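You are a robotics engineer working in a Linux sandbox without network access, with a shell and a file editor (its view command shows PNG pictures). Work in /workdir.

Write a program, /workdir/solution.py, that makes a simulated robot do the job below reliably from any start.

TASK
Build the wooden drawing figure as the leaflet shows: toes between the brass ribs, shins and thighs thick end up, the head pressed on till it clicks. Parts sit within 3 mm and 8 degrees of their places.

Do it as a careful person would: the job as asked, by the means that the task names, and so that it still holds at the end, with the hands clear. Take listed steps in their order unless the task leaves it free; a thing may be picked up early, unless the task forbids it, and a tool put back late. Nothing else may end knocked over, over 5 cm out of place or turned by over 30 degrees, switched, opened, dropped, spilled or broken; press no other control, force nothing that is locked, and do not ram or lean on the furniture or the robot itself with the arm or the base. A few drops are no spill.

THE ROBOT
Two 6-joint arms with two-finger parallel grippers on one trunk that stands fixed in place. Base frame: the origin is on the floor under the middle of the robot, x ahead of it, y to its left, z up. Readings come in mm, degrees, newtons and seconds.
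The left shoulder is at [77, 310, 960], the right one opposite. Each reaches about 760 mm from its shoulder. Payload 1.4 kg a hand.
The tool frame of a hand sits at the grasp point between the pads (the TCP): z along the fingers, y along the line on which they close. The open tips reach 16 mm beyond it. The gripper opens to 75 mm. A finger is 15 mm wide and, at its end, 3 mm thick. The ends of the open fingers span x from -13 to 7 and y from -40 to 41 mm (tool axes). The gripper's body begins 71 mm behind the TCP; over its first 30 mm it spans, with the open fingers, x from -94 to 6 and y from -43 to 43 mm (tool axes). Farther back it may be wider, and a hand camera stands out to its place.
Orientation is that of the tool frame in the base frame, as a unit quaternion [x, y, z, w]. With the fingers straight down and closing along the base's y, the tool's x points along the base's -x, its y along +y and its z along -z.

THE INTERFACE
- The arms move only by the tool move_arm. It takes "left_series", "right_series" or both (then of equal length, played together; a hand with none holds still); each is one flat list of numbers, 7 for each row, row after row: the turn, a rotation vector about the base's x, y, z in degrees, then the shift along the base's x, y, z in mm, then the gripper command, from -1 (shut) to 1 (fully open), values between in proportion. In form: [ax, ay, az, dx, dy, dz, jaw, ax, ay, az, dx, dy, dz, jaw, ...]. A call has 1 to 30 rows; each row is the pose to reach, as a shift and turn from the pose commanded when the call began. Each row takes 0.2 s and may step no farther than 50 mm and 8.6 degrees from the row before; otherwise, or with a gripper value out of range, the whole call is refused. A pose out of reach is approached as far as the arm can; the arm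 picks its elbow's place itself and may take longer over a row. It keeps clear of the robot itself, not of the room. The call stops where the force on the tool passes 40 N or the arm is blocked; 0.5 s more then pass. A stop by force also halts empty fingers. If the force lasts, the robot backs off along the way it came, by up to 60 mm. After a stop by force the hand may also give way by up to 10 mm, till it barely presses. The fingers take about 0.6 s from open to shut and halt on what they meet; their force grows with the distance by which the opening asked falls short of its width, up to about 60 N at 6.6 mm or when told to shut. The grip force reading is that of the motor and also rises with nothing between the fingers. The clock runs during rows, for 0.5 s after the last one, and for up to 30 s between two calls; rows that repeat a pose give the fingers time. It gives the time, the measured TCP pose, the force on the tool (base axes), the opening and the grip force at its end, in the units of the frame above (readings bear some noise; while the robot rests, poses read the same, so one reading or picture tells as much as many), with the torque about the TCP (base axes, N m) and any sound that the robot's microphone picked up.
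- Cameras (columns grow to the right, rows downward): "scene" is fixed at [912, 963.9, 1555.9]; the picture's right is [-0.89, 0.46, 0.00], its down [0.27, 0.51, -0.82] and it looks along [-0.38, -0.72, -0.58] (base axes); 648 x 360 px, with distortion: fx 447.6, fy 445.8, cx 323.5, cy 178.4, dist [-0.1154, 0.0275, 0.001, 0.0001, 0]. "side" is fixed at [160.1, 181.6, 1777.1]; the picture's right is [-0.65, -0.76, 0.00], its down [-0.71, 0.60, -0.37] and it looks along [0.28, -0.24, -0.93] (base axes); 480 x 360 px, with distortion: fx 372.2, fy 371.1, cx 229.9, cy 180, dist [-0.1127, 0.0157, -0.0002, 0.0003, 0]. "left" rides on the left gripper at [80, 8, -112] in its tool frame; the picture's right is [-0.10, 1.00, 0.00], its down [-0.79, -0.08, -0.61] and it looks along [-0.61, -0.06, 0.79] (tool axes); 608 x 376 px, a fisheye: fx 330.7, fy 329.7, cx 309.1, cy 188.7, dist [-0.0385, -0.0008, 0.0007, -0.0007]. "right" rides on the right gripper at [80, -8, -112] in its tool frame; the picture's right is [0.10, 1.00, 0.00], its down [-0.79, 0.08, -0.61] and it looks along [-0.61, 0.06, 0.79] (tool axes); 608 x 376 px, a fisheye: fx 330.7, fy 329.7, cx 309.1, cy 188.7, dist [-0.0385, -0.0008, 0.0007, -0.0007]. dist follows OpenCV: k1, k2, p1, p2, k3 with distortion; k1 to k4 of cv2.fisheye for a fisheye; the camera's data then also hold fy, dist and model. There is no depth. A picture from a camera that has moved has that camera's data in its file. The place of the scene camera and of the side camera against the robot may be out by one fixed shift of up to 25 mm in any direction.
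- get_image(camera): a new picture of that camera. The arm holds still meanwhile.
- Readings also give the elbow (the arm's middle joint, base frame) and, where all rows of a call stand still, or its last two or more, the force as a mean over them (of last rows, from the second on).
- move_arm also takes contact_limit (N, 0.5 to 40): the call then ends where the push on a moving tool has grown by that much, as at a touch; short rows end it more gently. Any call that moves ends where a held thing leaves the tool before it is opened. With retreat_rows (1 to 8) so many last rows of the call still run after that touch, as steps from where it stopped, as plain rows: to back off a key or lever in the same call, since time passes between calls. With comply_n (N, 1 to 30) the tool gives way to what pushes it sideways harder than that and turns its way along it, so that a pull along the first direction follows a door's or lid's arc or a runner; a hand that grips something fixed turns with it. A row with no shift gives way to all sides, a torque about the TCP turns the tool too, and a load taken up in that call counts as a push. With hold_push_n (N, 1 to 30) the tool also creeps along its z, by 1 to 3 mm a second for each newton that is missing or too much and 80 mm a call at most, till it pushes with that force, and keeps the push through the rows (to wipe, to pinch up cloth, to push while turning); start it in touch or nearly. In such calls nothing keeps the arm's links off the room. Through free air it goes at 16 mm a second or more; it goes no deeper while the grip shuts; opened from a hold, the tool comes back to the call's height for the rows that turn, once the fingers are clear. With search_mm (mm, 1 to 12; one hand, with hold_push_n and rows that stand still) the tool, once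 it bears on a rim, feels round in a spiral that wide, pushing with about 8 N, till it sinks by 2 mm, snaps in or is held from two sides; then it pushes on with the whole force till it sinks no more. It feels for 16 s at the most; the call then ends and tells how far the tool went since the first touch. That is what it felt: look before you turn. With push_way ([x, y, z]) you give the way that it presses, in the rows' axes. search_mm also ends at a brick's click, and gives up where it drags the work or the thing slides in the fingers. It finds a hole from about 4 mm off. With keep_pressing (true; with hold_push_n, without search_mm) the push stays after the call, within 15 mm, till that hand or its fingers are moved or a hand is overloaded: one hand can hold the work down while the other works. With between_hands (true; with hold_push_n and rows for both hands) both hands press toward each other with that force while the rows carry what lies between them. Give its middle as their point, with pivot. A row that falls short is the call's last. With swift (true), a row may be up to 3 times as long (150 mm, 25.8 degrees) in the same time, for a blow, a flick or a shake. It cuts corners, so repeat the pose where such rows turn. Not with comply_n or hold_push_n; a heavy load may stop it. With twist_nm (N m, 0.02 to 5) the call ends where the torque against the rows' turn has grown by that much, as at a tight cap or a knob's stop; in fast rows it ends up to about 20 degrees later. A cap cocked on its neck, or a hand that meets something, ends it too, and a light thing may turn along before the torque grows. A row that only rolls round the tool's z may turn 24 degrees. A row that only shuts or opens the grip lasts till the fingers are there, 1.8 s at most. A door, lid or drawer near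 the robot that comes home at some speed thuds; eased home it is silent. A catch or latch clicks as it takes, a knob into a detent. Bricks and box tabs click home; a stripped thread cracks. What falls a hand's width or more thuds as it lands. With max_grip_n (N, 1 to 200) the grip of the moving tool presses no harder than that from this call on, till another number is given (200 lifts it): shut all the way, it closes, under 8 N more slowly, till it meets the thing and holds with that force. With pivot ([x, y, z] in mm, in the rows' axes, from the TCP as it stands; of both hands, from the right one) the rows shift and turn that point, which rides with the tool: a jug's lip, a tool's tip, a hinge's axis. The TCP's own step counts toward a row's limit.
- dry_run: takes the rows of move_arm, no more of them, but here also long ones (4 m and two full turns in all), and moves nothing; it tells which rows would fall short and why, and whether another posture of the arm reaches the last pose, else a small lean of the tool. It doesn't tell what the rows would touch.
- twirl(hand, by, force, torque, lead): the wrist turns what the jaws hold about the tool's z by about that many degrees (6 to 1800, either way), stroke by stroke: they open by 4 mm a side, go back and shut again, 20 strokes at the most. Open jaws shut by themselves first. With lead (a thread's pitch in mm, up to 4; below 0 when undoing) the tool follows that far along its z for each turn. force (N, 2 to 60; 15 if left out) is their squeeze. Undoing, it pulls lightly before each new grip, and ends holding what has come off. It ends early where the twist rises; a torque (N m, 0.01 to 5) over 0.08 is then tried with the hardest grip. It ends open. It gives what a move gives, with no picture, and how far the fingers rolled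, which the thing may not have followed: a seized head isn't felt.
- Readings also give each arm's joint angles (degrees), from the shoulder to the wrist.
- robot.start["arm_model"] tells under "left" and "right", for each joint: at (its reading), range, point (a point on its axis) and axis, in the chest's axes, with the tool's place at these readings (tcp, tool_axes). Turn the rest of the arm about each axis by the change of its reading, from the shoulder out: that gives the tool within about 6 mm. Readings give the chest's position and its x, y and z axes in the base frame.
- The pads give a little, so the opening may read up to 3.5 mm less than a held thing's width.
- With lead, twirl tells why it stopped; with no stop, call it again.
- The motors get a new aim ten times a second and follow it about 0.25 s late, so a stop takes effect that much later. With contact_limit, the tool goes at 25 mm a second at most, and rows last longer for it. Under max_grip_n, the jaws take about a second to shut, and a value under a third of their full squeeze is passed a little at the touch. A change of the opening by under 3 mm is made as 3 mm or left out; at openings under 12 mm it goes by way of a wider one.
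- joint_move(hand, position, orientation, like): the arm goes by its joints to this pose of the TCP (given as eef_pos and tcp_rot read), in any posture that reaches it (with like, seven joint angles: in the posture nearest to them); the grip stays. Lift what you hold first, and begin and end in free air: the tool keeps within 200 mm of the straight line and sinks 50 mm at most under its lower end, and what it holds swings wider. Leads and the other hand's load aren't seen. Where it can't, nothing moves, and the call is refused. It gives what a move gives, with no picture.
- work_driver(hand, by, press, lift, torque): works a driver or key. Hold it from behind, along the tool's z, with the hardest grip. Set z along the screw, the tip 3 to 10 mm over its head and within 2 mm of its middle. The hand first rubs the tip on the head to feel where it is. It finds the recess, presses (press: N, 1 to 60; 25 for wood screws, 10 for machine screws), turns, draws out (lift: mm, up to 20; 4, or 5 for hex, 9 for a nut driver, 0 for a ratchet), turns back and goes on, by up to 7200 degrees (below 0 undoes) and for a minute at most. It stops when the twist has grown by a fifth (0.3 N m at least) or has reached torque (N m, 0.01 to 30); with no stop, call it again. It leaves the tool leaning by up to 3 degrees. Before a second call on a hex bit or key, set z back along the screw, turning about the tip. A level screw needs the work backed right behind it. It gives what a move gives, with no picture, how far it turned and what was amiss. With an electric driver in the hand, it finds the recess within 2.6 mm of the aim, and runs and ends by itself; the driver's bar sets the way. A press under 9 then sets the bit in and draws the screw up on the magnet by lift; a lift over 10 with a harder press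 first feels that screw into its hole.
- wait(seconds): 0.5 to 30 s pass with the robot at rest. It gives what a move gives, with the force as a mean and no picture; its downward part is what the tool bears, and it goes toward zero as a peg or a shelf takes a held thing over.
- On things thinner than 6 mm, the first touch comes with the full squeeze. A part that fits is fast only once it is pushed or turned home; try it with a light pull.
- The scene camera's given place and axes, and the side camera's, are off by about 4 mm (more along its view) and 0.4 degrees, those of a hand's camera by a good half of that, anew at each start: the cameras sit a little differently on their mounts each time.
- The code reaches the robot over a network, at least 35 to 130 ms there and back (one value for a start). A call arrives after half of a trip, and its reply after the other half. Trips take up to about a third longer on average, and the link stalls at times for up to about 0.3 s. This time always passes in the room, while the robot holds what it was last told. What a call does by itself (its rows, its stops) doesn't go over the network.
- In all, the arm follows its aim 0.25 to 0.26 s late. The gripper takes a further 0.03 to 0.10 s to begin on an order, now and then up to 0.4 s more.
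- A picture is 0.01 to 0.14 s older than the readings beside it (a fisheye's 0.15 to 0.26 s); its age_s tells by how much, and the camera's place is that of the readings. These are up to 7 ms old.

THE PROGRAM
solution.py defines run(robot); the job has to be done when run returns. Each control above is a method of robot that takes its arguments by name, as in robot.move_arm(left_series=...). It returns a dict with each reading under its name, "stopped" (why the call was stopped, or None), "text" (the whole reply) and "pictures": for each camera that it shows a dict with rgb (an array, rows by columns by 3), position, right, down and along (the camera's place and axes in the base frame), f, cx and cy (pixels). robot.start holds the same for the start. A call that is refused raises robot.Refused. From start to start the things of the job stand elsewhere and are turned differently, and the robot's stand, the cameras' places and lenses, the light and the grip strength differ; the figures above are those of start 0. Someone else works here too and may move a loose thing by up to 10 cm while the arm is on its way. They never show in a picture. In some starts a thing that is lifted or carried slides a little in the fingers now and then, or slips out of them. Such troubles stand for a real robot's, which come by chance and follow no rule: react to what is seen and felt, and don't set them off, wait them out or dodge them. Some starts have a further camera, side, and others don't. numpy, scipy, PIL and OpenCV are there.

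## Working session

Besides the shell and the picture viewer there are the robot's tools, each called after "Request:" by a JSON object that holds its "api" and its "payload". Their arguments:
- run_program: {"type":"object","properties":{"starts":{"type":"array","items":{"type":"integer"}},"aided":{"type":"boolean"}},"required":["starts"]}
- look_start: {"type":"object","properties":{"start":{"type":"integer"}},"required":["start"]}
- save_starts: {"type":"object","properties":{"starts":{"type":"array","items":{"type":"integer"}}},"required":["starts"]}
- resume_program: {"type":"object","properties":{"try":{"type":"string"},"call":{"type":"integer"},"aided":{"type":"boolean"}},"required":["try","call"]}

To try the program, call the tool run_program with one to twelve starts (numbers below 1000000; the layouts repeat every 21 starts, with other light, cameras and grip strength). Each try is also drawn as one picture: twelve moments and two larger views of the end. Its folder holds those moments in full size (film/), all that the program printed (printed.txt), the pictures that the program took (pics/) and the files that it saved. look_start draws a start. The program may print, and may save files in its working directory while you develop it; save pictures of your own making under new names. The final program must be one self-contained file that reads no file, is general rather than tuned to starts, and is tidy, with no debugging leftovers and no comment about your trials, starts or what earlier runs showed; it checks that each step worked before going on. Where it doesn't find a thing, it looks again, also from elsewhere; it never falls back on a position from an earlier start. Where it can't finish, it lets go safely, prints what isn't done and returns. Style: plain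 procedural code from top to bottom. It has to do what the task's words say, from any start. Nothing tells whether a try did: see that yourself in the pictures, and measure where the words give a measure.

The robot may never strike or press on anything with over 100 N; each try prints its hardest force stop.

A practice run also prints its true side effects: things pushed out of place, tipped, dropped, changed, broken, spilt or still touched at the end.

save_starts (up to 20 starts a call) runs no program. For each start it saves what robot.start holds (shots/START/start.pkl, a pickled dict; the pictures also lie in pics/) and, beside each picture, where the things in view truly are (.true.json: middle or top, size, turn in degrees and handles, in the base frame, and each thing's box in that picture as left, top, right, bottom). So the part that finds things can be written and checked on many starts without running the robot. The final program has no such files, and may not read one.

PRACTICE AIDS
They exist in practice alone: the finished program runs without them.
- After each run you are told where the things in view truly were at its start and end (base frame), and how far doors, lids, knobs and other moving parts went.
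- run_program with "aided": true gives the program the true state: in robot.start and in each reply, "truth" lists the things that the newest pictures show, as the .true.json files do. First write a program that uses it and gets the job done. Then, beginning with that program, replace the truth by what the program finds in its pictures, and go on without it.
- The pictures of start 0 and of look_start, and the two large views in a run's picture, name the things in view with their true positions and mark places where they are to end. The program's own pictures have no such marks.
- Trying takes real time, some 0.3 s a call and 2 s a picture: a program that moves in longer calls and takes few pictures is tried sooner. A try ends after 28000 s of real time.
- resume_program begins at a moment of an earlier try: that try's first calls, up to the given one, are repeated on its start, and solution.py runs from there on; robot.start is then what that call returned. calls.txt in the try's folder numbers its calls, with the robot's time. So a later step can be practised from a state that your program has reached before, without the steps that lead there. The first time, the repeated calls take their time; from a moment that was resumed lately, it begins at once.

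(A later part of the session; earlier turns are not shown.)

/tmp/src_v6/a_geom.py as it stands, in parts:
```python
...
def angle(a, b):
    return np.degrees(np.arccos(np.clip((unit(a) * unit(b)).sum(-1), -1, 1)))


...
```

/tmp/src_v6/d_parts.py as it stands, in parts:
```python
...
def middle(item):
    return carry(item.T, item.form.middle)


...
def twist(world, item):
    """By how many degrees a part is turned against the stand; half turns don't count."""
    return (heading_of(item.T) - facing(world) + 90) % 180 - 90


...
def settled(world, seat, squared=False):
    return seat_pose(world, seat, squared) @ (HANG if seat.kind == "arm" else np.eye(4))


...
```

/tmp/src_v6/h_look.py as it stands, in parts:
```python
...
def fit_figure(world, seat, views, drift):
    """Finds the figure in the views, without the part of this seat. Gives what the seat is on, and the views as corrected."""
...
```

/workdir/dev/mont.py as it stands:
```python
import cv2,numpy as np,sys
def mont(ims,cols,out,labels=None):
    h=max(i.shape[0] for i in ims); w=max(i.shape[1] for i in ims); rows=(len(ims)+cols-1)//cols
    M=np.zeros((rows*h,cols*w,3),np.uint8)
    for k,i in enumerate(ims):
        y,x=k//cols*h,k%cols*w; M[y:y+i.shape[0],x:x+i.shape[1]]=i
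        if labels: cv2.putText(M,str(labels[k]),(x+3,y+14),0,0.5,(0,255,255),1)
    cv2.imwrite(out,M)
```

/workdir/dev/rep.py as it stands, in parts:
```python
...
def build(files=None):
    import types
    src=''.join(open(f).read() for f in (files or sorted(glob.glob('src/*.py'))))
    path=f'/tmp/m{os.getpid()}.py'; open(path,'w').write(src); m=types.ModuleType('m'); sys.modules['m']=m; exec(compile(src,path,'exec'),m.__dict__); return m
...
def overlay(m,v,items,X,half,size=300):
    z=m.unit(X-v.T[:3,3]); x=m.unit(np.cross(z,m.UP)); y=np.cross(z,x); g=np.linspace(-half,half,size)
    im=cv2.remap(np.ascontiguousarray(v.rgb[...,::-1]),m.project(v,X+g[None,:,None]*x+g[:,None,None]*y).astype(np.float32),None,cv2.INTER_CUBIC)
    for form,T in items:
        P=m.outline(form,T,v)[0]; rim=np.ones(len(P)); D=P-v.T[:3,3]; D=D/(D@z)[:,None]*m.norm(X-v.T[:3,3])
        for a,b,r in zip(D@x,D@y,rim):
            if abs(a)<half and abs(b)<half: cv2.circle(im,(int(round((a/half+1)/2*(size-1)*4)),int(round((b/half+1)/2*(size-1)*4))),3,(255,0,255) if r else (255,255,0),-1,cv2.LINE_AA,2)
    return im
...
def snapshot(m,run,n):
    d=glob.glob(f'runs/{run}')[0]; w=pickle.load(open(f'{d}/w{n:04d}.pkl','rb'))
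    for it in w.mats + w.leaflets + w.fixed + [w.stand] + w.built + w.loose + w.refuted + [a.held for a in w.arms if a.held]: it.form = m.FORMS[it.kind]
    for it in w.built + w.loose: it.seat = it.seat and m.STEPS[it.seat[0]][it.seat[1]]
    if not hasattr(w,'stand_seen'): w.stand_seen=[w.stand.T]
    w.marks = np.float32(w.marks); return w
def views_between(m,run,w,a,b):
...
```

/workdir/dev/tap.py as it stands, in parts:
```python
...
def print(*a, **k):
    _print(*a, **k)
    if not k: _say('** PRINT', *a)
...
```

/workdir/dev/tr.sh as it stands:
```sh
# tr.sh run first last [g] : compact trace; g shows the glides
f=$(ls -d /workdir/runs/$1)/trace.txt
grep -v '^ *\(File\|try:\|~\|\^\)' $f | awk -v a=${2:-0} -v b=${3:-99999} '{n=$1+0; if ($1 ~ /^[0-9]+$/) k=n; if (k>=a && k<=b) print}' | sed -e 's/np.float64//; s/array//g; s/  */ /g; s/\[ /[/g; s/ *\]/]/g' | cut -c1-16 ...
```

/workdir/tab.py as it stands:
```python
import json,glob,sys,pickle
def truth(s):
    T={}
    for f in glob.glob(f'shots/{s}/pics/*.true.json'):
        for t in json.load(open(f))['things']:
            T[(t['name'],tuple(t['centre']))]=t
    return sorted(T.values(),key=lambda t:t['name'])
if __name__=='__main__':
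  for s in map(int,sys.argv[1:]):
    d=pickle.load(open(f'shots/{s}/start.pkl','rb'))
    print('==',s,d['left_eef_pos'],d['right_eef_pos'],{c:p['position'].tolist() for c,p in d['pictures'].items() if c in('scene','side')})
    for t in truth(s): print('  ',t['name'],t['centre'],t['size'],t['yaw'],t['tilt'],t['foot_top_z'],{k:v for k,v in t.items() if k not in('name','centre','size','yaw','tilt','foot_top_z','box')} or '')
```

```bash
cd /workdir; for s in 2 8 12 13 15; do echo "=== $s"; sh dev/tr.sh 036_start$s | grep -E 'seated (foot|chest|arm|pelvis)|nudge|NUDGED|forced|PRINT|!!|real|thread (foot|chest|arm)' | cut -c1-120; done
```

```text
=== 2
 116 thread foot right pitch 48 stop 92
 128 forced 6.5
 142 forced 6.5
 153 find_seated foot conf 0.54 [501. -99.5 743.1] tilt 3.3 hd 169.3 [60, 45] 
 160 find_seated foot conf 0.58 [502.4 -101.2 746.9] tilt 7.2 hd 171.7 [54, 58] 
 160 seated foot h 2.7 twist -1.8 base 0.6 crooked 2.24 facing 173.5
 160 nudge foot left pitch 51 cost 1.0 [-6.5 0.7 0.]
 174 NUDGED foot
 184 find_seated foot conf 0.65 [502.5 -101.4 745.6] tilt 2.0 hd 175.8 [71, 58] 
 184 seated foot h 0.8 twist 2.2 base 0.3 crooked 0.62 facing 173.6
 222 thread foot right pitch -30 stop 12
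 234 forced -6.5
 248 forced -6.5
 263 find_seated foot conf 0.57 [537.4 -103.5 745.7] tilt 6.9 hd 171.3 [62, 44] 
 269 find_seated foot conf 0.60 [538. -103.9 745.7] tilt 8.0 hd 171.7 [55, 61] 
 269 seated foot h 1.5 twist -2.5 base 0.7 crooked 2.49 facing 174.2
 269 nudge foot right pitch -21 cost 0.6 [-11.9 1.2 0.]
 290 NUDGED foot
 298 find_seated foot conf 0.59 [537.3 -104.1 744.5] tilt 0.4 hd 175.7 [47, 64] 
 298 seated foot h 0.4 twist 1.4 base 0.6 crooked 0.32 facing 174.3
 306 find_seated foot conf 0.66 [502.4 -101.8 745.2] tilt 2.5 hd 175.9 [66, 65] 
 306 seated foot h 0.8 twist 1.6 base 0.3 crooked 0.79 facing 174.3
 768 ** PRINT Setback: the left arm can't reach
 853 find_seated pelvis conf 0.59 [518.9 -103.2 881.4] tilt 0.2 hd 172.5 [58, 59] 
 853 seated pelvis h 0.2 twist -1.8 base 0.1 crooked 0.22 facing 174.2
 947 thread chest right pitch 48 stop 0
 958 forced 6.5
 977 forced 6.5
 988 find_seated chest conf 0.56 [518.9 -103.9 924.7] tilt 0.4 hd -179.3 [54, 56] 
 995 find_seated chest conf 0.56 [518.3 -103.2 925.3] tilt 0.0 hd -179.2 [55, 55] 
 995 seated chest h 0.5 twist 6.6 base 1.8 crooked 2.21 facing 174.2
 995 nudge chest right pitch 69 cost 0.2 [0.8 7.5 0.]
1006 NUDGED chest
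1013 find_seated chest conf 0.47 [517.8 -104.3 924.5] tilt 1.1 hd 170.6 [40, 53] 
1019 find_seated chest conf 0.56 [518.4 -103.1 925.4] tilt 0.3 hd 176.1 [57, 53] 
1019 seated chest h 0.5 twist 1.9 base 1.8 crooked 0.63 facing 174.2
1040 thread arm right pitch 24 stop 0
1075 find_seated arm conf 0.49 [477.7 -98.8 955.9] tilt 5.0 hd 175.6 [46, 53] 
1082 find_seated arm conf 0.50 [477.4 -98.7 956.1] tilt 5.1 hd 175.4 [52, 46] 
1082 seated arm h 2.0 twist 1.2 base 0.6 crooked 0.15 facing 174.2
1102 thread arm right pitch 48 stop 0
1143 find_seated arm conf 0.50 [560.2 -107.5 956.1] tilt 4.3 hd -5.1 [48, 52] 
1143 seated arm h 1.6 twist 0.7 base -1.1 crooked 0.09 facing 174.2
1181 !! stopped in row 14 (right hand): the arm was blocked; the commanded pose is now the measured one heard: snap / st
1198 find_seated arm conf 0.49 [560.2 -105.6 957.1] tilt 4.3 hd -7.0 [47, 51] 
1198 seated arm h 2.2 twist -1.2 base -1.3 crooked 0.14 facing 174.2
1205 find_seated arm conf 0.27 [481.5 -89.7 955.9] tilt 3.8 hd 179.4 [8, 50] 
1212 find_seated arm conf 0.54 [479. -98.2 956.8] tilt 4.1 hd 173.7 [62, 47] 
1212 seated arm h 1.4 twist -0.5 base -0.6 crooked 0.07 facing 174.2
1214 ** PRINT The figure is built.
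1214 real 1414 cpu 185 {'photograph': 7, 'search': 26, 'fit': 14, 'agreement': 1, 'take_stock': 25, 'first_look': 40, 'r
=== 8
 108 thread foot right pitch -30 stop 8
 119 forced 6.5
 134 forced 6.5
 149 find_seated foot conf 0.67 [482.5 -118.3 750.3] tilt 7.7 hd 3.6 [72, 58] 
 155 find_seated foot conf 0.63 [483.1 -118.7 750.6] tilt 8.0 hd 3.7 [59, 66] 
 155 seated foot h 1.7 twist 3.6 base -0.6 crooked 2.51 facing 0.1
 155 nudge foot right pitch -30 cost 0.7 [-7. -0. 0.]
 166 NUDGED foot
 174 find_seated foot conf 0.62 [482.1 -118.2 750.] tilt 0.9 hd -2.9 [67, 53] 
 174 seated foot h 0.8 twist -2.9 base -0.3 crooked 0.65 facing 0.0
 215 thread foot right pitch -30 stop 8
 226 forced 6.5
 240 forced 6.5
 255 find_seated foot conf 0.59 [448.6 -118.7 750.6] tilt 7.6 hd 4.6 [57, 59] 
 262 find_seated foot conf 0.63 [447.8 -118.8 750.7] tilt 7.5 hd 4.8 [67, 55] 
 262 seated foot h 1.8 twist 5.1 base -1.0 crooked 2.34 facing -0.3
 262 nudge foot right pitch 51 cost 0.9 [-8.5 0. 0.]
 273 NUDGED foot
 280 find_seated foot conf 0.61 [448.4 -118.6 750.6] tilt 9.1 hd 2.5 [60, 60] 
 287 find_seated foot conf 0.65 [448.4 -118.6 750.8] tilt 8.9 hd 2.6 [57, 70] 
 287 seated foot h 2.0 twist 3.1 base -1.1 crooked 2.78 facing -0.5
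 287 nudge foot right pitch 51 cost 1.0 [-8.5 0.1 0.]
 299 NUDGED foot
 307 find_seated foot conf 0.55 [447.7 -117.9 749.3] tilt 1.9 hd -1.7 [55, 53] 
 307 seated foot h 0.8 twist -1.1 base -1.6 crooked 0.59 facing -0.6
 315 find_seated foot conf 0.64 [483. -118.4 749.8] tilt 0.9 hd -3.3 [67, 58] 
 315 seated foot h 0.7 twist -2.6 base -1.5 crooked 0.58 facing -0.7
 872 find_seated pelvis conf 0.65 [464.2 -119. 885.9] tilt 0.1 hd -1.4 [67, 62] 
 872 seated pelvis h 0.2 twist -0.9 base 1.7 crooked 0.12 facing -0.4
 935 thread chest left pitch 84 stop 0
 946 forced -6.5
 961 forced -6.5
 975 find_seated chest conf 0.59 [463.4 -118.2 929.8] tilt 0.3 hd -6.6 [59, 59] 
 981 find_seated chest conf 0.56 [463.4 -118. 929.6] tilt 0.3 hd -6.6 [57, 54] 
 981 seated chest h 0.1 twist -6.2 base -2.7 crooked 2.08 facing -0.4
 981 nudge chest right pitch 69 cost 0.2 [0.1 10. 0.]
 992 NUDGED chest
1000 find_seated chest conf 0.58 [463.9 -118.1 929.7] tilt 0.2 hd 0.8 [57, 60] 
1000 seated chest h 1.4 twist 1.2 base -2.7 crooked 0.40 facing -0.4
1026 thread arm right pitch 67 stop 0
1062 find_seated arm conf 0.50 [423.2 -117.8 960.3] tilt 3.7 hd -177.4 [47, 52] 
1062 seated arm h 1.2 twist 3.0 base -0.1 crooked 0.38 facing -0.4
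1085 thread arm right pitch 30 stop 0
1124 find_seated arm conf 0.54 [504.3 -118.5 960.5] tilt 4.2 hd 0.3 [54, 54] 
1124 seated arm h 1.6 twist 0.7 base -0.6 crooked 0.09 facing -0.4
1161 !! None heard: snap
1178 find_seated arm conf 0.54 [504.1 -118. 960.8] tilt 4.1 hd -1.6 [54, 52] 
1178 seated arm h 1.9 twist -1.2 base -1.2 crooked 0.15 facing -0.4
1185 find_seated arm conf 0.52 [423.3 -116.7 961.2] tilt 4.2 hd 178.3 [47, 57] 
1185 seated arm h 1.6 twist -1.2 base -0.9 crooked 0.16 facing -0.4
1186 ** PRINT The figure is built.
1186 real 1502 cpu 231 {'photograph': 7, 'search': 26, 'fit': 13, 'agreement': 1, 'take_stock': 25, 'first_look': 40, 'r
=== 12
 109 thread foot left pitch 48 stop 92
 119 forced -6.5
 133 forced -6.5
 146 find_seated foot conf 0.66 [463.3 -50.2 739.5] tilt 5.2 hd 80.9 [51, 74] 
 153 find_seated foot conf 0.51 [463.3 -50.2 739.4] tilt 5.5 hd 81.1 [50, 51] 
 153 seated foot h 2.0 twist -3.3 base -0.1 crooked 1.73 facing 84.3
 153 nudge foot right pitch -39 cost 0.4 [1.1 10.9 0.]
 165 NUDGED foot
 173 find_seated foot conf 0.61 [464. -50. 737.1] tilt 4.2 hd 85.7 [63, 52] 
 179 find_seated foot conf 0.54 [464.2 -48.9 738.3] tilt 1.1 hd 84.1 [52, 53] 
 179 seated foot h 0.5 twist -0.3 base 0.0 crooked 0.35 facing 84.4
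 197 thread foot left pitch 54 stop 84
 209 forced -6.5
 224 forced -6.5
 239 find_seated foot conf 0.68 [468.1 -15.4 739.1] tilt 4.5 hd 74.9 [62, 70] 
 245 find_seated foot conf 0.51 [468.3 -15.6 739.1] tilt 5.5 hd 75.2 [56, 38] 
 245 seated foot h 1.7 twist -9.1 base -0.4 crooked 1.99 facing 84.3
 245 nudge foot left pitch -39 cost 2.4 [0.2 1.5 0.]
 260 NUDGED foot
 270 find_seated foot conf 0.67 [468.3 -15. 739.4] tilt 5.3 hd 62.2 [55, 72] 
 276 find_seated foot conf 0.54 [468.1 -14.8 739.6] tilt 5.8 hd 62.5 [50, 56] 
 276 seated foot h 1.7 twist -21.9 base 0.3 crooked 4.82 facing 84.3
 276 nudge foot left pitch -39 cost 2.2 [0.1 1.5 0.]
 288 NUDGED foot
 298 find_seated foot conf 0.59 [467.6 -15. 738.7] tilt 4.5 hd 55.6 [66, 45] 
 304 find_seated foot conf 0.56 [468. -14.8 739.7] tilt 4.9 hd 54.5 [52, 58] 
 304 seated foot h 1.8 twist -29.9 base 0.4 crooked 6.62 facing 84.4
 304 nudge foot left pitch -39 cost 2.3 [0.1 1.5 0.]
 316 NUDGED foot
 325 find_seated foot conf 0.61 [467.9 -15.4 738.7] tilt 5.2 hd 54.2 [48, 65] 
 332 find_seated foot conf 0.61 [468. -15.9 739.6] tilt 6.1 hd 51.5 [64, 54] 
 332 seated foot h 2.2 twist -33.1 base 1.5 crooked 7.32 facing 84.6
 332 nudge foot left pitch -39 cost 2.2 [0.1 1.5 0.]
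 351 NUDGED foot
 361 find_seated foot conf 0.61 [467.9 -15.5 739.1] tilt 2.9 hd 48.8 [64, 55] 
 367 find_seated foot conf 0.56 [468.4 -15. 739.4] tilt 5.8 hd 48.4 [49, 59] 
 367 seated foot h 2.0 twist -36.4 base 2.0 crooked 8.12 facing 84.8
 374 find_seated foot conf 0.62 [463.9 -49.1 738.] tilt 0.8 hd 83.6 [47, 72] 
 374 seated foot h 0.4 twist -1.2 base 0.1 crooked 0.27 facing 84.8
 955 find_seated pelvis conf 0.48 [465.5 -32.5 875.1] tilt 1.3 hd 83.9 [55, 43] 
 955 seated pelvis h 0.8 twist -1.0 base -0.3 crooked 0.28 facing 84.9
1015 thread chest right pitch 54 stop 0
1026 forced -6.5
1042 forced -6.5
1067 forced -6.5
1082 forced -6.5
1093 find_seated chest conf 0.55 [465.9 -33.6 919.] tilt 2.2 hd 78.6 [56, 52] 
1099 find_seated chest conf 0.54 [465.8 -33.7 918.8] tilt 2.4 hd 78.8 [57, 50] 
1099 seated chest h 0.6 twist -6.0 base 0.8 crooked 2.02 facing 84.9
1099 nudge chest right pitch 69 cost 0.2 [9. -0.8 0.]
1110 NUDGED chest
1117 find_seated chest conf 0.55 [466.4 -34.3 918.9] tilt 2.3 hd 83.6 [56, 52] 
1117 seated chest h 1.2 twist -1.3 base 0.8 crooked 0.44 facing 84.9
1127 !! stopped in row 6 (right hand): the held thing left the tool; the commanded pose is now the measured one stopped 
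1127 ** PRINT Setback: the right arm was stopped
1149 ** PRINT Setback: the arm isn't gripped as planned
1160 ** PRINT Setback: the arm isn't where it was
1272 thread arm right pitch 78 stop 0
1312 find_seated arm conf 0.53 [460.4 -74.5 949.1] tilt 7.1 hd -97.3 [49, 55] 
1312 seated arm h 2.1 twist -2.0 base 0.8 crooked 0.35 facing 84.8
1332 thread arm right pitch 54 stop 0
1369 find_seated arm conf 0.47 [465.3 5.8 951.8] tilt 1.9 hd 83.0 [40, 54] 
1377 find_seated arm conf 0.49 [465.2 5.6 952.3] tilt 1.9 hd 86.1 [54, 42] 
1377 seated arm h 1.1 twist 1.3 base 7.1 crooked 0.31 facing 84.8
1377 nudge arm left pitch 72 cost 0.2 [5. -0.5 0.]
1388 NUDGED arm
1395 find_seated arm conf 0.52 [466.5 6.9 952.3] tilt 2.1 hd 86.9 [53, 50] 
1403 find_seated arm conf 0.47 [465.3 6.3 953.8] tilt 1.4 hd 81.7 [51, 41] 
1403 seated arm h 2.1 twist -3.1 base 6.9 crooked 0.38 facing 84.8
1403 nudge arm right pitch 75 cost 0.2 [6. -0.5 0.]
1415 NUDGED arm
1424 find_seated arm conf 0.45 [464.8 0.2 951.1] tilt 4.2 hd 86.1 [51, 37] 
1432 find_seated arm conf 0.57 [466. 5.8 952.7] tilt 2.1 hd 86.6 [56, 57] 
1432 seated arm h 1.2 twist 1.8 base 6.0 crooked 0.33 facing 84.8
1432 nudge arm left pitch 81 cost 0.2 [4. -0.4 0.]
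1443 NUDGED arm
1450 find_seated arm conf 0.51 [466.8 4.3 951.8] tilt 1.7 hd 86.6 [52, 48] 
1458 find_seated arm conf 0.44 [464.2 4.9 952.5] tilt 0.8 hd 77.8 [38, 48] 
1458 seated arm h 1.0 twist -7.0 base 6.3 crooked 0.87 facing 84.8
1458 nudge arm right pitch 75 cost 0.2 [6. -0.5 0.]
1470 NUDGED arm
1479 find_seated arm conf 0.46 [465.4 -1.2 950.9] tilt 4.2 hd 85.8 [52, 38] 
1485 find_seated arm conf 0.55 [466.3 5.1 952.4] tilt 1.9 hd 85.6 [54, 57] 
1485 seated arm h 1.2 twist 0.8 base 6.6 crooked 0.31 facing 84.8
1494 find_seated arm conf 0.57 [460.5 -76. 948.2] tilt 6.0 hd -93.8 [54, 60] 
1494 seated arm h 2.2 twist 1.5 base 2.0 crooked 0.23 facing 84.8
1536 !! stopped in row 14 (right hand): the arm was blocked; the commanded pose is now the measured one heard: snap / st
1554 find_seated arm conf 0.42 [466.4 2.1 951.6] tilt 3.1 hd 85.0 [30, 50] 
1562 find_seated arm conf 0.47 [467.5 6.1 952.1] tilt 1.9 hd 87.0 [56, 35] 
1562 seated arm h 1.4 twist 2.2 base 1.0 crooked 0.31 facing 84.8
1570 find_seated arm conf 0.50 [461.4 -76.9 948.7] tilt 6.4 hd -92.7 [53, 45] 
1570 seated arm h 1.9 twist 2.6 base 2.1 crooked 0.31 facing 84.8
1572 ** PRINT Not done: foot not in place.
1572 real 1697 cpu 229 {'photograph': 10, 'search': 31, 'fit': 19, 'agreement': 2, 'take_stock': 31, 'first_look': 38, '
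=== 13
 105 thread foot left pitch 36 stop 96
 116 forced 6.5
 130 forced 6.5
 133 !! None heard: thud
 141 find_seated foot conf 0.63 [585.6 57. 744.5] tilt 7.1 hd -92.6 [69, 54] 
 147 find_seated foot conf 0.60 [585.1 57.8 744.1] tilt 7.1 hd -92.5 [54, 63] 
 147 seated foot h 2.0 twist 5.6 base -0.3 crooked 2.22 facing -98.1
 147 nudge foot left pitch 51 cost 1.0 [1.1 7.9 0.]
 158 NUDGED foot
 165 find_seated foot conf 0.50 [586.2 55.6 743.] tilt 7.9 hd -88.0 [62, 35] 
 171 find_seated foot conf 0.63 [584.7 56.8 743.7] tilt 7.0 hd -92.8 [72, 44] 
 171 seated foot h 1.8 twist 5.3 base 0.2 crooked 2.18 facing -98.0
 171 nudge foot left pitch 51 cost 0.9 [1.2 8.4 0.]
 188 NUDGED foot
 196 find_seated foot conf 0.63 [584.9 58. 743.] tilt 0.2 hd -99.1 [55, 68] 
 196 seated foot h 0.7 twist -0.9 base -1.1 crooked 0.19 facing -98.2
 234 thread foot left pitch 54 stop 36
 245 forced -6.5
 260 forced -6.5
 274 find_seated foot conf 0.67 [579.2 24.6 744.3] tilt 8.3 hd -115.5 [59, 71] 
 280 find_seated foot conf 0.55 [579.1 23.9 744.4] tilt 7.3 hd -115.4 [48, 58] 
 280 seated foot h 1.8 twist -17.3 base 0.5 crooked 3.78 facing -98.2
 280 nudge foot right pitch 51 cost 2.1 [1.7 11.9 0.]
 293 NUDGED foot
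 304 find_seated foot conf 0.62 [579.9 23.2 744.9] tilt 3.3 hd -140.5 [55, 67] 
 311 find_seated foot conf 0.54 [579.7 23.4 745.2] tilt 3.1 hd -140.4 [52, 55] 
 311 seated foot h 2.3 twist -42.1 base -1.0 crooked 9.35 facing -98.3
 311 nudge foot left pitch 51 cost 0.3 [1.5 10.4 0.]
 325 NUDGED foot
 333 find_seated foot conf 0.61 [580.6 22.6 744.7] tilt 3.5 hd -140.4 [54, 64] 
 340 find_seated foot conf 0.53 [580.4 23.2 744.8] tilt 2.7 hd -140.6 [49, 55] 
 340 seated foot h 2.4 twist -42.1 base -1.3 crooked 9.35 facing -98.5
 340 nudge foot left pitch 51 cost 0.3 [1.6 10.4 0.]
 351 NUDGED foot
 359 find_seated foot conf 0.63 [580.7 22.5 745.2] tilt 3.1 hd -140.3 [57, 66] 
 366 find_seated foot conf 0.46 [580.3 23. 745.1] tilt 2.9 hd -140.6 [50, 39] 
 366 seated foot h 2.7 twist -42.0 base -0.7 crooked 9.33 facing -98.7
 366 nudge foot left pitch 51 cost 0.2 [1.6 10.4 0.]
 377 NUDGED foot
 385 find_seated foot conf 0.63 [576.9 21.1 744.1] tilt 13.2 hd -143.7 [57, 65] 
 391 find_seated foot conf 0.54 [579.9 23.6 745.5] tilt 3.0 hd -140.4 [53, 52] 
 391 seated foot h 2.5 twist -41.7 base -0.4 crooked 9.28 facing -98.7
 399 find_seated foot conf 0.58 [586.3 57.5 742.9] tilt 0.8 hd -98.5 [54, 60] 
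 399 seated foot h 1.0 twist 0.2 base 0.0 crooked 0.26 facing -98.7
 500 !! None heard: thud
 947 find_seated pelvis conf 0.54 [582.9 41.4 881.] tilt 2.8 hd -93.2 [58, 47] 
 947 seated pelvis h 0.7 twist 5.1 base 0.5 crooked 0.64 facing -98.4
1031 thread chest right pitch 66 stop 0
1041 forced -6.5
1056 forced -6.5
1068 find_seated chest conf 0.57 [584.1 42.3 925.4] tilt 3.0 hd -101.0 [59, 52] 
1068 seated chest h 1.0 twist -2.6 base 2.7 crooked 0.88 facing -98.4
1093 thread arm left pitch 73 stop 0
1170 ** PRINT Setback: the left arm can't reach
1202 thread arm right pitch 72 stop 0
1237 find_seated arm conf 0.52 [578.6 3.5 958.7] tilt 1.9 hd -98.2 [47, 55] 
1237 seated arm h 2.5 twist 0.2 base -1.3 crooked 0.35 facing -98.4
1255 thread arm left pitch 90 stop 0
1289 find_seated arm conf 0.47 [593. 84. 955.] tilt 6.0 hd 77.2 [52, 42] 
1295 find_seated arm conf 0.53 [592.8 83.7 955.4] tilt 5.9 hd 77.6 [51, 55] 
1295 seated arm h 1.7 twist -4.0 base -7.0 crooked 0.52 facing -98.4
1295 nudge arm left pitch 72 cost 0.9 [-11.9 1.7 0.]
1306 NUDGED arm
1314 find_seated arm conf 0.38 [593.5 82.9 954.3] tilt 5.8 hd 81.2 [51, 22] 
1320 find_seated arm conf 0.42 [597. 82.5 957.] tilt 4.9 hd 91.5 [49, 36] 
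1320 seated arm h 3.7 twist 9.9 base -6.3 crooked 1.22 facing -98.4
1320 ** PRINT Setback: the arm doesn't sit right
1330 find_seated arm conf 0.54 [578.4 4. 958.3] tilt 2.2 hd -103.7 [54, 53] 
1336 find_seated arm conf 0.49 [577.6 4.7 959.] tilt 2.3 hd -101.6 [54, 43] 
1336 seated arm h 2.3 twist -3.2 base -2.1 crooked 0.39 facing -98.4
1351 thread arm left pitch 73 stop 0
1391 find_seated arm conf 0.40 [593.2 85.4 955.3] tilt 6.8 hd 83.6 [52, 26] 
1391 seated arm h 1.7 twist 1.9 base -2.5 crooked 0.31 facing -98.4
1443 !! stopped in row 14 (left hand): the arm was blocked; the commanded pose is now the measured one heard: snap / sto
1460 find_seated arm conf 0.32 [592.8 86.2 952.4] tilt 4.8 hd 83.5 [16, 47] 
1460 seated arm h -0.2 twist 1.9 base -2.3 crooked 0.88 facing -98.4
1468 find_seated arm conf 0.44 [578.9 2.7 957.2] tilt 3.0 hd -100.0 [40, 47] 
1468 seated arm h 0.8 twist -1.6 base -1.9 crooked 0.28 facing -98.4
1469 ** PRINT Not done: foot not in place.
1469 real 1760 cpu 216 {'photograph': 9, 'search': 28, 'fit': 18, 'agreement': 2, 'take_stock': 24, 'first_look': 39, 'r
=== 15
 105 thread foot right pitch -36 stop 8
 115 forced -6.5
 130 forced -6.5
 145 find_seated foot conf 0.66 [511.7 -44.9 740.8] tilt 8.0 hd -179.1 [71, 54] 
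 151 find_seated foot conf 0.57 [511.9 -44.9 741.2] tilt 7.7 hd -178.8 [51, 59] 
 151 seated foot h 2.2 twist -3.2 base -0.9 crooked 2.41 facing -175.5
 151 nudge foot right pitch -30 cost 0.6 [-14.5 -1.1 0.]
 163 NUDGED foot
 172 find_seated foot conf 0.57 [511.4 -45.5 739.5] tilt 2.4 hd -174.0 [56, 55] 
 172 seated foot h 0.6 twist 1.5 base -0.2 crooked 0.75 facing -175.6
 191 thread foot left pitch 54 stop 36
 204 forced 6.5
 204 thread foot left pitch 53 stop 36
 214 forced 6.5
 228 forced 6.5
 243 find_seated foot conf 0.56 [475.5 -47.7 739.4] tilt 1.9 hd -177.1 [48, 59] 
 243 seated foot h 0.6 twist -1.4 base -0.8 crooked 0.60 facing -175.6
 574 ** PRINT Setback: the right arm finds no free way
 863 find_seated pelvis conf 0.57 [492.5 -46.8 875.7] tilt 0.2 hd -174.5 [56, 57] 
 863 seated pelvis h 0.6 twist 1.2 base -0.4 crooked 0.15 facing -175.7
 927 thread chest right pitch 66 stop 0
 938 forced 6.5
 954 forced 6.5
 966 find_seated chest conf 0.54 [494.1 -46.4 919.5] tilt 0.8 hd -168.8 [54, 52] 
 973 find_seated chest conf 0.55 [493.2 -46.2 919.8] tilt 0.3 hd -169.0 [56, 54] 
 973 seated chest h 0.5 twist 6.7 base 0.4 crooked 2.23 facing -175.7
 973 nudge chest right pitch 69 cost 0.2 [-0.7 9.5 0.]
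 984 NUDGED chest
 991 find_seated chest conf 0.54 [494.1 -45.7 919.4] tilt 0.6 hd -173.2 [52, 54] 
 991 seated chest h -0.1 twist 2.4 base 0.3 crooked 0.81 facing -175.7
1010 thread arm right pitch 67 stop 0
1047 find_seated arm conf 0.53 [453.4 -49.5 951.] tilt 3.8 hd -174.4 [46, 59] 
1047 seated arm h 1.9 twist 1.3 base 0.9 crooked 0.16 facing -175.7
1092 thread arm right pitch -72 stop 0
1132 ** PRINT Setback: the right arm can't reach
1157 thread arm right pitch -72 stop 0
1181 ** PRINT Setback: the right arm can't reach
1239 thread arm right pitch -55 stop 0
1278 find_seated arm conf 0.57 [533.2 -40.4 950.8] tilt 3.3 hd 6.1 [53, 59] 
1285 find_seated arm conf 0.53 [533.1 -41.2 951.4] tilt 3.4 hd 6.1 [51, 54] 
1285 seated arm h 1.5 twist 1.8 base 2.6 crooked 0.23 facing -175.7
1322 !! None heard: snap
1339 find_seated arm conf 0.51 [532.5 -41.4 951.4] tilt 3.8 hd 9.4 [51, 50] 
1339 seated arm h 2.0 twist 5.1 base 2.2 crooked 0.64 facing -175.7
1346 find_seated arm conf 0.32 [450.8 -49.6 945.2] tilt 5.2 hd -166.6 [23, 41] 
1352 find_seated arm conf 0.53 [451.8 -50.3 951.] tilt 4.3 hd -173.5 [59, 46] 
1352 seated arm h 7.0 twist 2.1 base 0.4 crooked 0.26 facing -175.7
1352 ** PRINT Setback: the arm doesn't sit right
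1370 thread arm left pitch 90 stop 0
1407 find_seated arm conf 0.46 [451. -48.7 951.3] tilt 3.4 hd -171.2 [41, 51] 
1407 seated arm h 1.0 twist 4.5 base 0.5 crooked 0.56 facing -175.7
1408 ** PRINT The figure is built.
1408 real 1728 cpu 209 {'photograph': 8, 'search': 27, 'fit': 17, 'agreement': 2, 'take_stock': 25, 'first_look': 39, 'r
```

```bash
cd /workdir; cat dev/vs.py; ls runs/036_start12 | grep -E 'find_seated_arm|^w1[34]' | tr '\n' ' '; cat > dev/y6.py <<'EOF'
from rep import *
m=build()
run,n,a,b=sys.argv[1],*map(int,sys.argv[2:5])
w=snapshot(m,run,n); item=[x for x in w.built if not x.checked][-1]; views=views_between(m,run,w,a,b); print(item.kind,[v.call for v in views])
def st(tag): print(tag,[(x.kind,x.T[:3,3].round(1),round(m.twist(w,x),1),round(m.angle(x.T[:3,2],m.UP),1)) for x in [w.stand]+w.built if x.kind in('stand','pelvis','chest')])
st('before')
item.T=m.settled(w,item.seat)
base,vs=m.fit_figure(w,item.seat,views,0.7); st('after')
item.T=m.settled(w,item.seat)
its=[(x.form,x.T) for x in [w.stand]+w.built]
cv2.imwrite('/tmp/v.png',np.hstack([overlay(m,v,its,m.middle(base)-20*m.UP,90,440) for v in vs]))
EOF
python3 dev/y6.py 036_start12 $(ls runs/036_start12 | grep -E '^w13[56]' | head -1 | sed 's/w//; s/.pkl//') 1362 1377
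```

```text
import sys,glob,cv2,os
sys.path.insert(0,'/workdir/dev')
from mont import mont
d=glob.glob('/workdir/runs/'+sys.argv[1])[0]; fs=sorted(f for p in sys.argv[2:] for f in glob.glob(d+'/v'+p+'*.jpg'))
mont([cv2.imread(f) for f in fs],2 if len(fs)>1 else 1,'/tmp/v.png',[os.path.basename(f)[1:-4] for f in fs])
v1312_find_seated_arm.jpg v1369_find_seated_arm.jpg v1377_find_seated_arm.jpg v1395_find_seated_arm.jpg v1403_find_seated_arm.jpg v1424_find_seated_arm.jpg v1432_find_seated_arm.jpg v1450_find_seated_arm.jpg v1458_find_seated_arm.jpg v1479_find_seated_arm.jpg v1485_find_seated_arm.jpg v1494_find_seated_arm.jpg v1554_find_seated_arm.jpg v1562_find_seated_arm.jpg v1570_find_seated_arm.jpg w1303.pkl w1311.pkl w1360.pkl w1387.pkl w1414.pkl w1442.pkl w1469.pkl w1484.pkl w1493.pkl arm [1365, 1368, 1372, 1376]
before [('stand', array([468. , -37.9, 720.2]), np.float64(-0.0), np.float64(0.8)), ('pelvis', array([466.3, -32.8, 875.4]), np.float64(1.1), np.float64(3.1)), ('chest', array([465. , -36. , 919.6]), np.float64(2.3), np.float64(3.8))]
after [('stand', array([464.9, -33.9, 719.9]), np.float64(-0.0), np.float64(0.4)), ('pelvis', array([465.2, -30.8, 875.1]), np.float64(1.1), np.float64(3.4)), ('chest', array([464. , -34.5, 919.2]), np.float64(8.1), np.float64(4.0))]
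```

View /tmp/v.png

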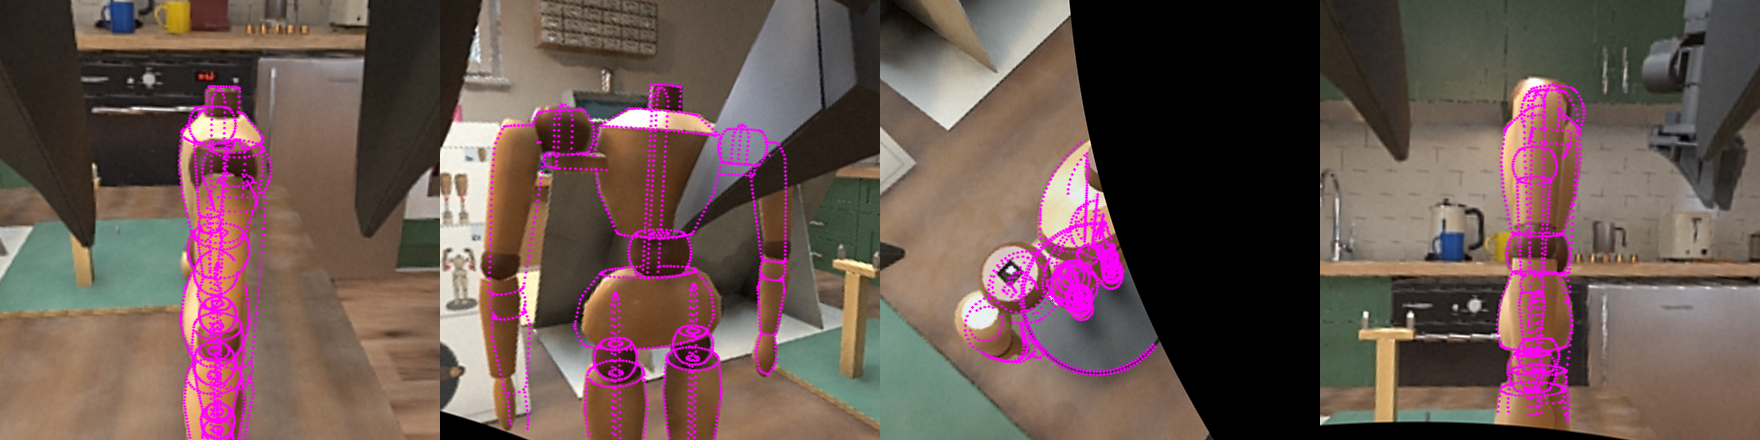

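```bash
cd /workdir; echo 2; sh dev/tr.sh 036_start2 735 800 g; echo 13; sh dev/tr.sh 036_start13 1069 1205 g; echo 15; sh dev/tr.sh 036_start15 1048 1240 g | cut -c1-200
```

```text
2
     | 749 [0.1 0.9 0.5] | 745 [-1. 1.1 -0.8] | 740 [0.6 1.3 1.3] | 780 [-0.6 0. -1.1]
 739 width 16.5
 739 thread ball left pitch 48 stop 4
 749 fit_figure stand conf 0.53 [518.7 -100. 728.4] tilt 0.3 hd 174.3 [50, 53, 55] 
 749 fit_hold ball conf 0.54 [531.2 -100.9 911.7] tilt 2.7 hd -1.0 [55, 44, 42] [40. 44.]
 749 in hand [0. 0.3 -1.] [-4.1 -3. -2.5] off [-5.9 1.8 8.8] [0.2 -2.7 0.]
     | 931 [1.2 -2. 10.6] | 927 [0.6 -1.5 18.] | 923 [0.8 -0.8 -6.] | 931 [2.1 -2.2 25.6] | 927 [0.9 -0.6 -8.8] | 923 [0.1 0.4 -1.7] | 916 [-1.3 0.6 4.9] | 910 [-0.9 -0.1 1.7]
 766 fit_figure stand conf 0.57 [519.1 -100.9 728.6] tilt 0.2 hd 174.4 [53, 63, 56] 
 766 fit_hold ball conf 0.52 [536. -103. 894.6] tilt 1.7 hd -0.1 [52, 45, 40] [27. 30.]
 766 in hand [0.1 -0.2 -0.4] [-0.5 -1.7 -0.3] off [-0.7 0.1 -8.3] [-0.8 -1.6 0.]
     | 890 [0.6 0.5 3.2]
 768 ** PRINT Setback: the left arm can't reach
 768 == recover
 779 fit_figure stand conf 0.58 [519. -102.1 727.6] tilt 0.3 hd 174.8 [64, 48] 
 779 find_seated ball conf 0.60 [537.1 -103.6 868.7] tilt 4.5 hd 177.1 [68, 41] 
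 779 seated ball h 0.4 twist 2.9 base 0.6 crooked 0.00 facing 174.2
 779 SEAT ball
 779 == advance pelvis 1
 785 examine waist conf 0.48 [337.3 -348.4 730.4] tilt 25.5 hd -39.8 [38, 52] 
 791 examine chest conf 0.61 [461.6 -326.2 735.2] tilt 0.1 hd -79.7 [60, 61] 
 797 examine head conf 0.68 [575.8 -301.7 749.2] tilt 88.6 hd -170.1 [74, 61] 
13
1077 examine arm conf 0.60 [528.6 -197.3 851.6] tilt 4.1 hd 85.1 [57, 62] 
1077 take arm left pitch 76>73 w 12.9 stop 0 cost 4.2 seat [595.3 116.9 921.]
1083 reach_for arm conf 0.45 [528.7 -197.5 851.6] tilt 4.1 hd 84.5 [45] 
     | 829 [0.3 0.4 -1.2] | 825 [0.2 -0.5 2.8] | 821 [-0.5 -0.3 -1.2] | 816 [-0.2 -0.6 0.5] | 828 [-1.4 1.1 -3.8] | 834 [-1.1 0.5 -3.5] | 841 [0.2 -0.7 1.8] | 853 [-0.9 0.1 -1.9] | 856 [0.4 -0.4 -1.1]
1093 width 12.0
1093 thread arm left pitch 73 stop 0
1104 fit_figure chest conf 0.48 [584. 43.4 924.9] tilt 2.5 hd -99.1 [39, 54, 42] 
1104 fit_hold arm conf 0.47 [593.5 85.7 983.3] tilt 0.5 hd 82.8 [32, 57, 52] [139. 153.]
1104 in hand [-0.9 -0.1 -0.1] [-1.6 0. 0.2] off [1.9 0.7 14.1] [0.3 -0.4 1.2]
     | 947 [0.8 1.3 -1.4] | 943 [-0.1 0.5 1.4] | 939 [0.8 -0.5 -4.9] | 932 [0.4 -0.7 1.2] | 926 [1.9 -0.6 1.3]
1120 fit_figure chest conf 0.49 [584.1 42.7 924.3] tilt 2.0 hd -92.3 [41, 48, 52] 
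1120 fit_hold arm conf 0.44 [593.8 84.6 960.4] tilt 0.5 hd 80.5 [33, 53, 45] [126. 149.]
1120 in hand [0.3 0.6 0.2] [1.3 -0.3 -0.5] off [8.1 -0.5 -9.5] [-0.4 0.2 -1.2]
     | 950 [-0. -0.7 2.3] | 948 [0.9 0.3 -3.1] | 944 [-0.7 0.6 -2.5] | 940 [-0.3 0.7 1.] | 933 [1.5 0.5 3.8] | 927 [5.3 -1.2 8.3] | 944 [-0.4 0.7 -0.7] | 948 [0.9 1.1 -3.2] | 944 [-0.8 0.9 -0.2] | 940 [0.1 -0. -2.7] | 933 [2.8 -1.8 2.9] | 927 [2.6 -1.9 8.7] | 944 [0.4 0.8 1.3] | 951 [-0.8 0.2 -2.7]
1145 fit_figure chest conf 0.46 [584.3 41.1 925.6] tilt 2.2 hd -98.8 [39, 50, 42] 
1145 fit_hold arm conf 0.48 [584.9 82.9 982.5] tilt 2.5 hd 86.2 [29, 57, 57] [157. 192.]
1145 in hand [-2.2 -0.9 0.6] [-4.6 1.2 1.1] off [-5.9 -0.2 11.5] [1.7 -1.8 4.5]
     | 947 [-4.5 -0.7 2.7] | 943 [0.3 -0.4 2.5] | 939 [-0.1 -0.4 -2.6] | 932 [-3.5 -0.5 5.7] | 926 [1.8 -1.8 9.2] | 944 [0.6 0.9 -5.9] | 947 [-0.7 1.1 -2.3] | 943 [0.6 0.8 0.1] | 939 [-0.9 0. 8.] | 932 [1.9 -2.5 3.] | 926 [0. -0.9 11.4] | 946 [1.1 1. -1.6] | 950 [0.1 0.6 -5.3]
1169 fit_figure chest conf 0.46 [586.7 41.4 927.5] tilt 2.2 hd -108.4 [30, 47, 48] 
1169 fit_hold arm conf 0.43 [592. 84.1 978.8] tilt 2.6 hd 82.0 [27, 56, 45] [180. 172.]
1169 in hand [0.2 -0.3 -0.1] [0.2 -0.9 -1.5] off [-8.9 2.2 5.9] [-0.6 2.5 0.4]
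     | 950 [-0. -1.3 2.3]
1170 ** PRINT Setback: the left arm can't reach
1170 == recover
1173 == advance arm 2
1173 set_down left [407.6 96.1 761.3]
     | 771 [-0.9 0.5 -0.] | 760 [-2. 0.3 0.1] | 792 [-0.3 -1.2 -1.2]
1178 == advance arm 2
1185 examine arm conf 0.58 [527.9 -235.4 853.] tilt 3.7 hd -99.9 [57, 57] 
1185 take arm right pitch 76>72 w 21.6 stop 0 cost 3.1 seat [573.9 -7.4 971.6]
1190 reach_for arm conf 0.57 [528.1 -235.2 853.] tilt 3.7 hd -99.9 [57] 
     | 875 [0.5 0.9 -0.5] | 871 [-0.6 0.4 -1.4] | 867 [-1.9 0.7 -5.9] | 875 [1.4 -0.4 -0.5] | 871 [-1. 0.3 -4.2] | 867 [-0.8 0.2 0.3] | 862 [-0.4 0. 2.2] | 875 [-0.4 -0.1 0.2] | 885 [0.9 -0.6 -0.1] | 895 [0.9 -0.6 1.4] | 902 [1.3 -0.5 1.9]
1202 width 19.8
1202 thread arm right pitch 72 stop 0
15
1053 examine arm conf 0.57 [593.9 -367.5 846.2] tilt 3.7 hd -88.8 [57, 57] 
1053 take arm right pitch 76>-19 w 12.9 stop 0 cost 18.9 REST [474. -241.3 751.5]
1058 reach_for arm conf 0.53 [594. -367.5 846.] tilt 3.7 hd -88.8 [53] 
     | 818 [-0.2 -0.4 0.4] | 817 [0.4 -0. -1.2] | 816 [0.1 0.2 1.3] | 815 [-0.6 0.5 -0.7] | 826 [-0.9 0.9 -2.3] | 834 [-1.6 0.7 -1.6] | 842 [-1.9 0.6 -1.7] | 850 [-0.3 -0. -0.5] | 855 [0.2 0.2 -0.3]
1068 width 11.9
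1068 set_down right [474. -241.3 751.5]
     | 761 [-0.4 0. 0.4] | 750 [0.9 0.5 2.8] | 791 [0. -0.1 1.]
1074 == advance arm 1
1081 examine arm conf 0.55 [492.9 -279.4 736.2] tilt 88.7 hd 166.6 [59, 51] 
1081 take arm right pitch 20>-72 w 12.9 stop 0 cost 5.3 seat [557.9 -50.2 917.7]
1086 reach_for arm conf 0.48 [493.2 -278.9 739.2] tilt 88.7 hd 166.3 [48] 
     | 763 [1.4 -0.8 -1.] | 759 [-0.3 0.9 -1.8] | 755 [-1.3 0.5 1.1] | 750 [3.9 0.6 2.1] | 790 [-1. -0.1 -0.8]
1092 width 11.5
1092 thread arm right pitch -72 stop 0
1103 fit_figure chest conf 0.44 [492.4 -45. 921.2] tilt 0.4 hd -174.8 [53, 54, 11] 
1103 fit_hold arm conf 0.49 [534.6 -42.3 980.] tilt 0.8 hd 8.0 [46, 48, 54] [191. 196.]
1103 in hand [0.6 -0.2 -1.4] [3.8 1.6 -2.] off [1.6 -1. 11.8] [0.8 -0.3 3.7]
     | 945 [0.3 -0.3 -1.6] | 941 [-0. -0.2 -2.9] | 937 [0.4 -0.1 1.1] | 930 [0.1 0.1 1.1] | 924 [1.1 0.3 5.5]
1117 fit_figure chest conf 0.48 [492.3 -46.1 921.1] tilt 0.3 hd -175.4 [51, 52, 38] 
1117 fit_hold arm conf 0.52 [533.2 -40.2 962.7] tilt 2.3 hd 8.7 [53, 52, 48] [189. 212.]
1117 in hand [0.7 -0. 2.4] [3.6 1.9 -2.3] off [-0.4 0.7 -3.2] [1.1 -2. 4.4]
     | 948 [-2.5 0.8 1.6] | 943 [0.4 0.4 -1.7] | 939 [1. -0.1 1.4] | 935 [-0.5 -0.2 -0.7] | 928 [0.1 -0.3 -2.2] | 922 [0.1 -0.1 2.3]
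1132 fit_figure chest conf 0.51 [492.6 -46.9 920.7] tilt 1.2 hd -173.4 [52, 51, 49] 
1132 fit_hold arm conf 0.52 [534.1 -41.6 958.3] tilt 1.9 hd 12.2 [56, 44, 50] [187. 190.]
1132 in hand [-0.1 -0. 0.7] [7.3 -1. -3.2] off [-0. -0. -8.5] [-1.9 0. 7.8]
1132 ** PRINT Setback: the right arm can't reach
1132 == recover
     | 946 [-2.6 -0.6 -8.4]
1136 == advance arm 1
1136 set_down right [478.9 -254.4 755.3]
     | 765 [0.2 0.7 -0.3] | 754 [-1.1 -0.2 0.3] | 795 [1.1 0.7 1.]
1141 == advance arm 1
1147 examine arm conf 0.49 [441.1 -245.3 741.4] tilt 89.2 hd 50.5 [49, 48] 
1147 take arm right pitch 20>-72 w 12.9 stop 0 cost 6.9 seat [557.5 -52. 917.3]
1151 reach_for arm conf 0.51 [440.2 -244.3 744.9] tilt 89.4 hd 49.5 [51] 
     | 764 [1.1 0.7 -0.] | 760 [0.3 0.3 0.1] | 756 [-0.2 -0.2 -0.6] | 751 [-0.4 -0.7 0.2] | 791 [-1.9 -0.6 -1.2]
1157 width 11.9
1157 thread arm right pitch -72 stop 0
1167 fit_figure chest conf 0.46 [493.4 -46.3 922.] tilt 0.4 hd -172.1 [47, 51, 37] 
1167 fit_hold arm conf 0.55 [535.1 -37.6 977.1] tilt 1.7 hd -0.5 [61, 47, 51] [224. 222.]
1167 in hand [-2.2 -0. 3.1] [-4. -2.2 0.4] off [1.6 1. 9.7] [-1.7 0.4 -4.8]
     | 946 [1. 0.2 -5.] | 942 [-0.2 0.5 -0.4] | 938 [-0.1 0.3 6.3] | 932 [0.4 0.7 1.4] | 926 [0.6 0.7 3.3]
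1181 fit_figure chest conf 0.51 [493.7 -45.2 920.] tilt 0.5 hd -169.9 [53, 49, 46] 
1181 fit_hold arm conf 0.53 [534. -37. 959.8] tilt 0.6 hd 1.7 [58, 48, 48] [232. 231.]
1181 in hand [-0.5 0. 0.6] [-2.8 -0.3 0.3] off [0.4 0.5 -6.9] [0.4 -0.4 -2.6]
1181 ** PRINT Setback: the right arm can't reach
1181 == recover
     | 950 [0.2 0.4 0.5]
1185 == advance arm 1
1185 set_down right [469.3 137.7 750.9]
     | 760 [0.8 1.4 3.5] | 749 [1.9 3.2 6.2] | 790 [0.3 0.9 1.]
1191 == advance arm 1
1199 examine arm conf 0.49 [508.8 120.1 739.2] tilt 89.9 hd -166.7 [49, 48] 
1199 take arm left pitch -12>-12 w 12.9 stop 0 cost 18.5 REST [481.7 145.5 749.7]
1203 reach_for arm conf 0.57 [508.7 120.1 739.2] tilt 89.9 hd -167.5 [57] 
     | 759 [-0.4 0.1 0.1] | 755 [-1.5 1. -2.2] | 751 [1.2 -0.5 1.7] | 746 [1.4 -0. 2.1] | 786 [-1.1 -0.3 -1.]
1209 width 12.2
1209 set_down left [481.7 145.5 749.7]
     | 759 [-1.9 0.8 -3.4] | 748 [2.3 -1.6 2.2] | 789 [-1.3 0.2 -2.3]
1214 == advance arm 1
1221 examine arm conf 0.57 [484.7 105.5 741.2] tilt 91.0 hd 143.3 [61, 53] 
1221 take arm right pitch 36>-55 w 12.9 stop 0 cost 8.2 seat [556.2 -46.6 920.8]
1227 reach_for arm conf 0.57 [484.5 105.2 741.2] tilt 91.0 hd 143.1 [57] 
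     | 760 [1.6 0.4 3.6] | 756 [0.8 0. 0.7] | 752 [1.5 0.7 1.1] | 760 [2.2 1.7 4.9] | 756 [-0.5 -1.2 -2.] | 752 [-1.4 -2.1 -2.9] | 760 [0.4 0.1 1.6] | 756 [0.3 -0.1 -0.8] | 752 [0.1 -0.2 0.8] | 747 [-
1239 width 11.9
1239 thread arm right pitch -55 stop 0
```

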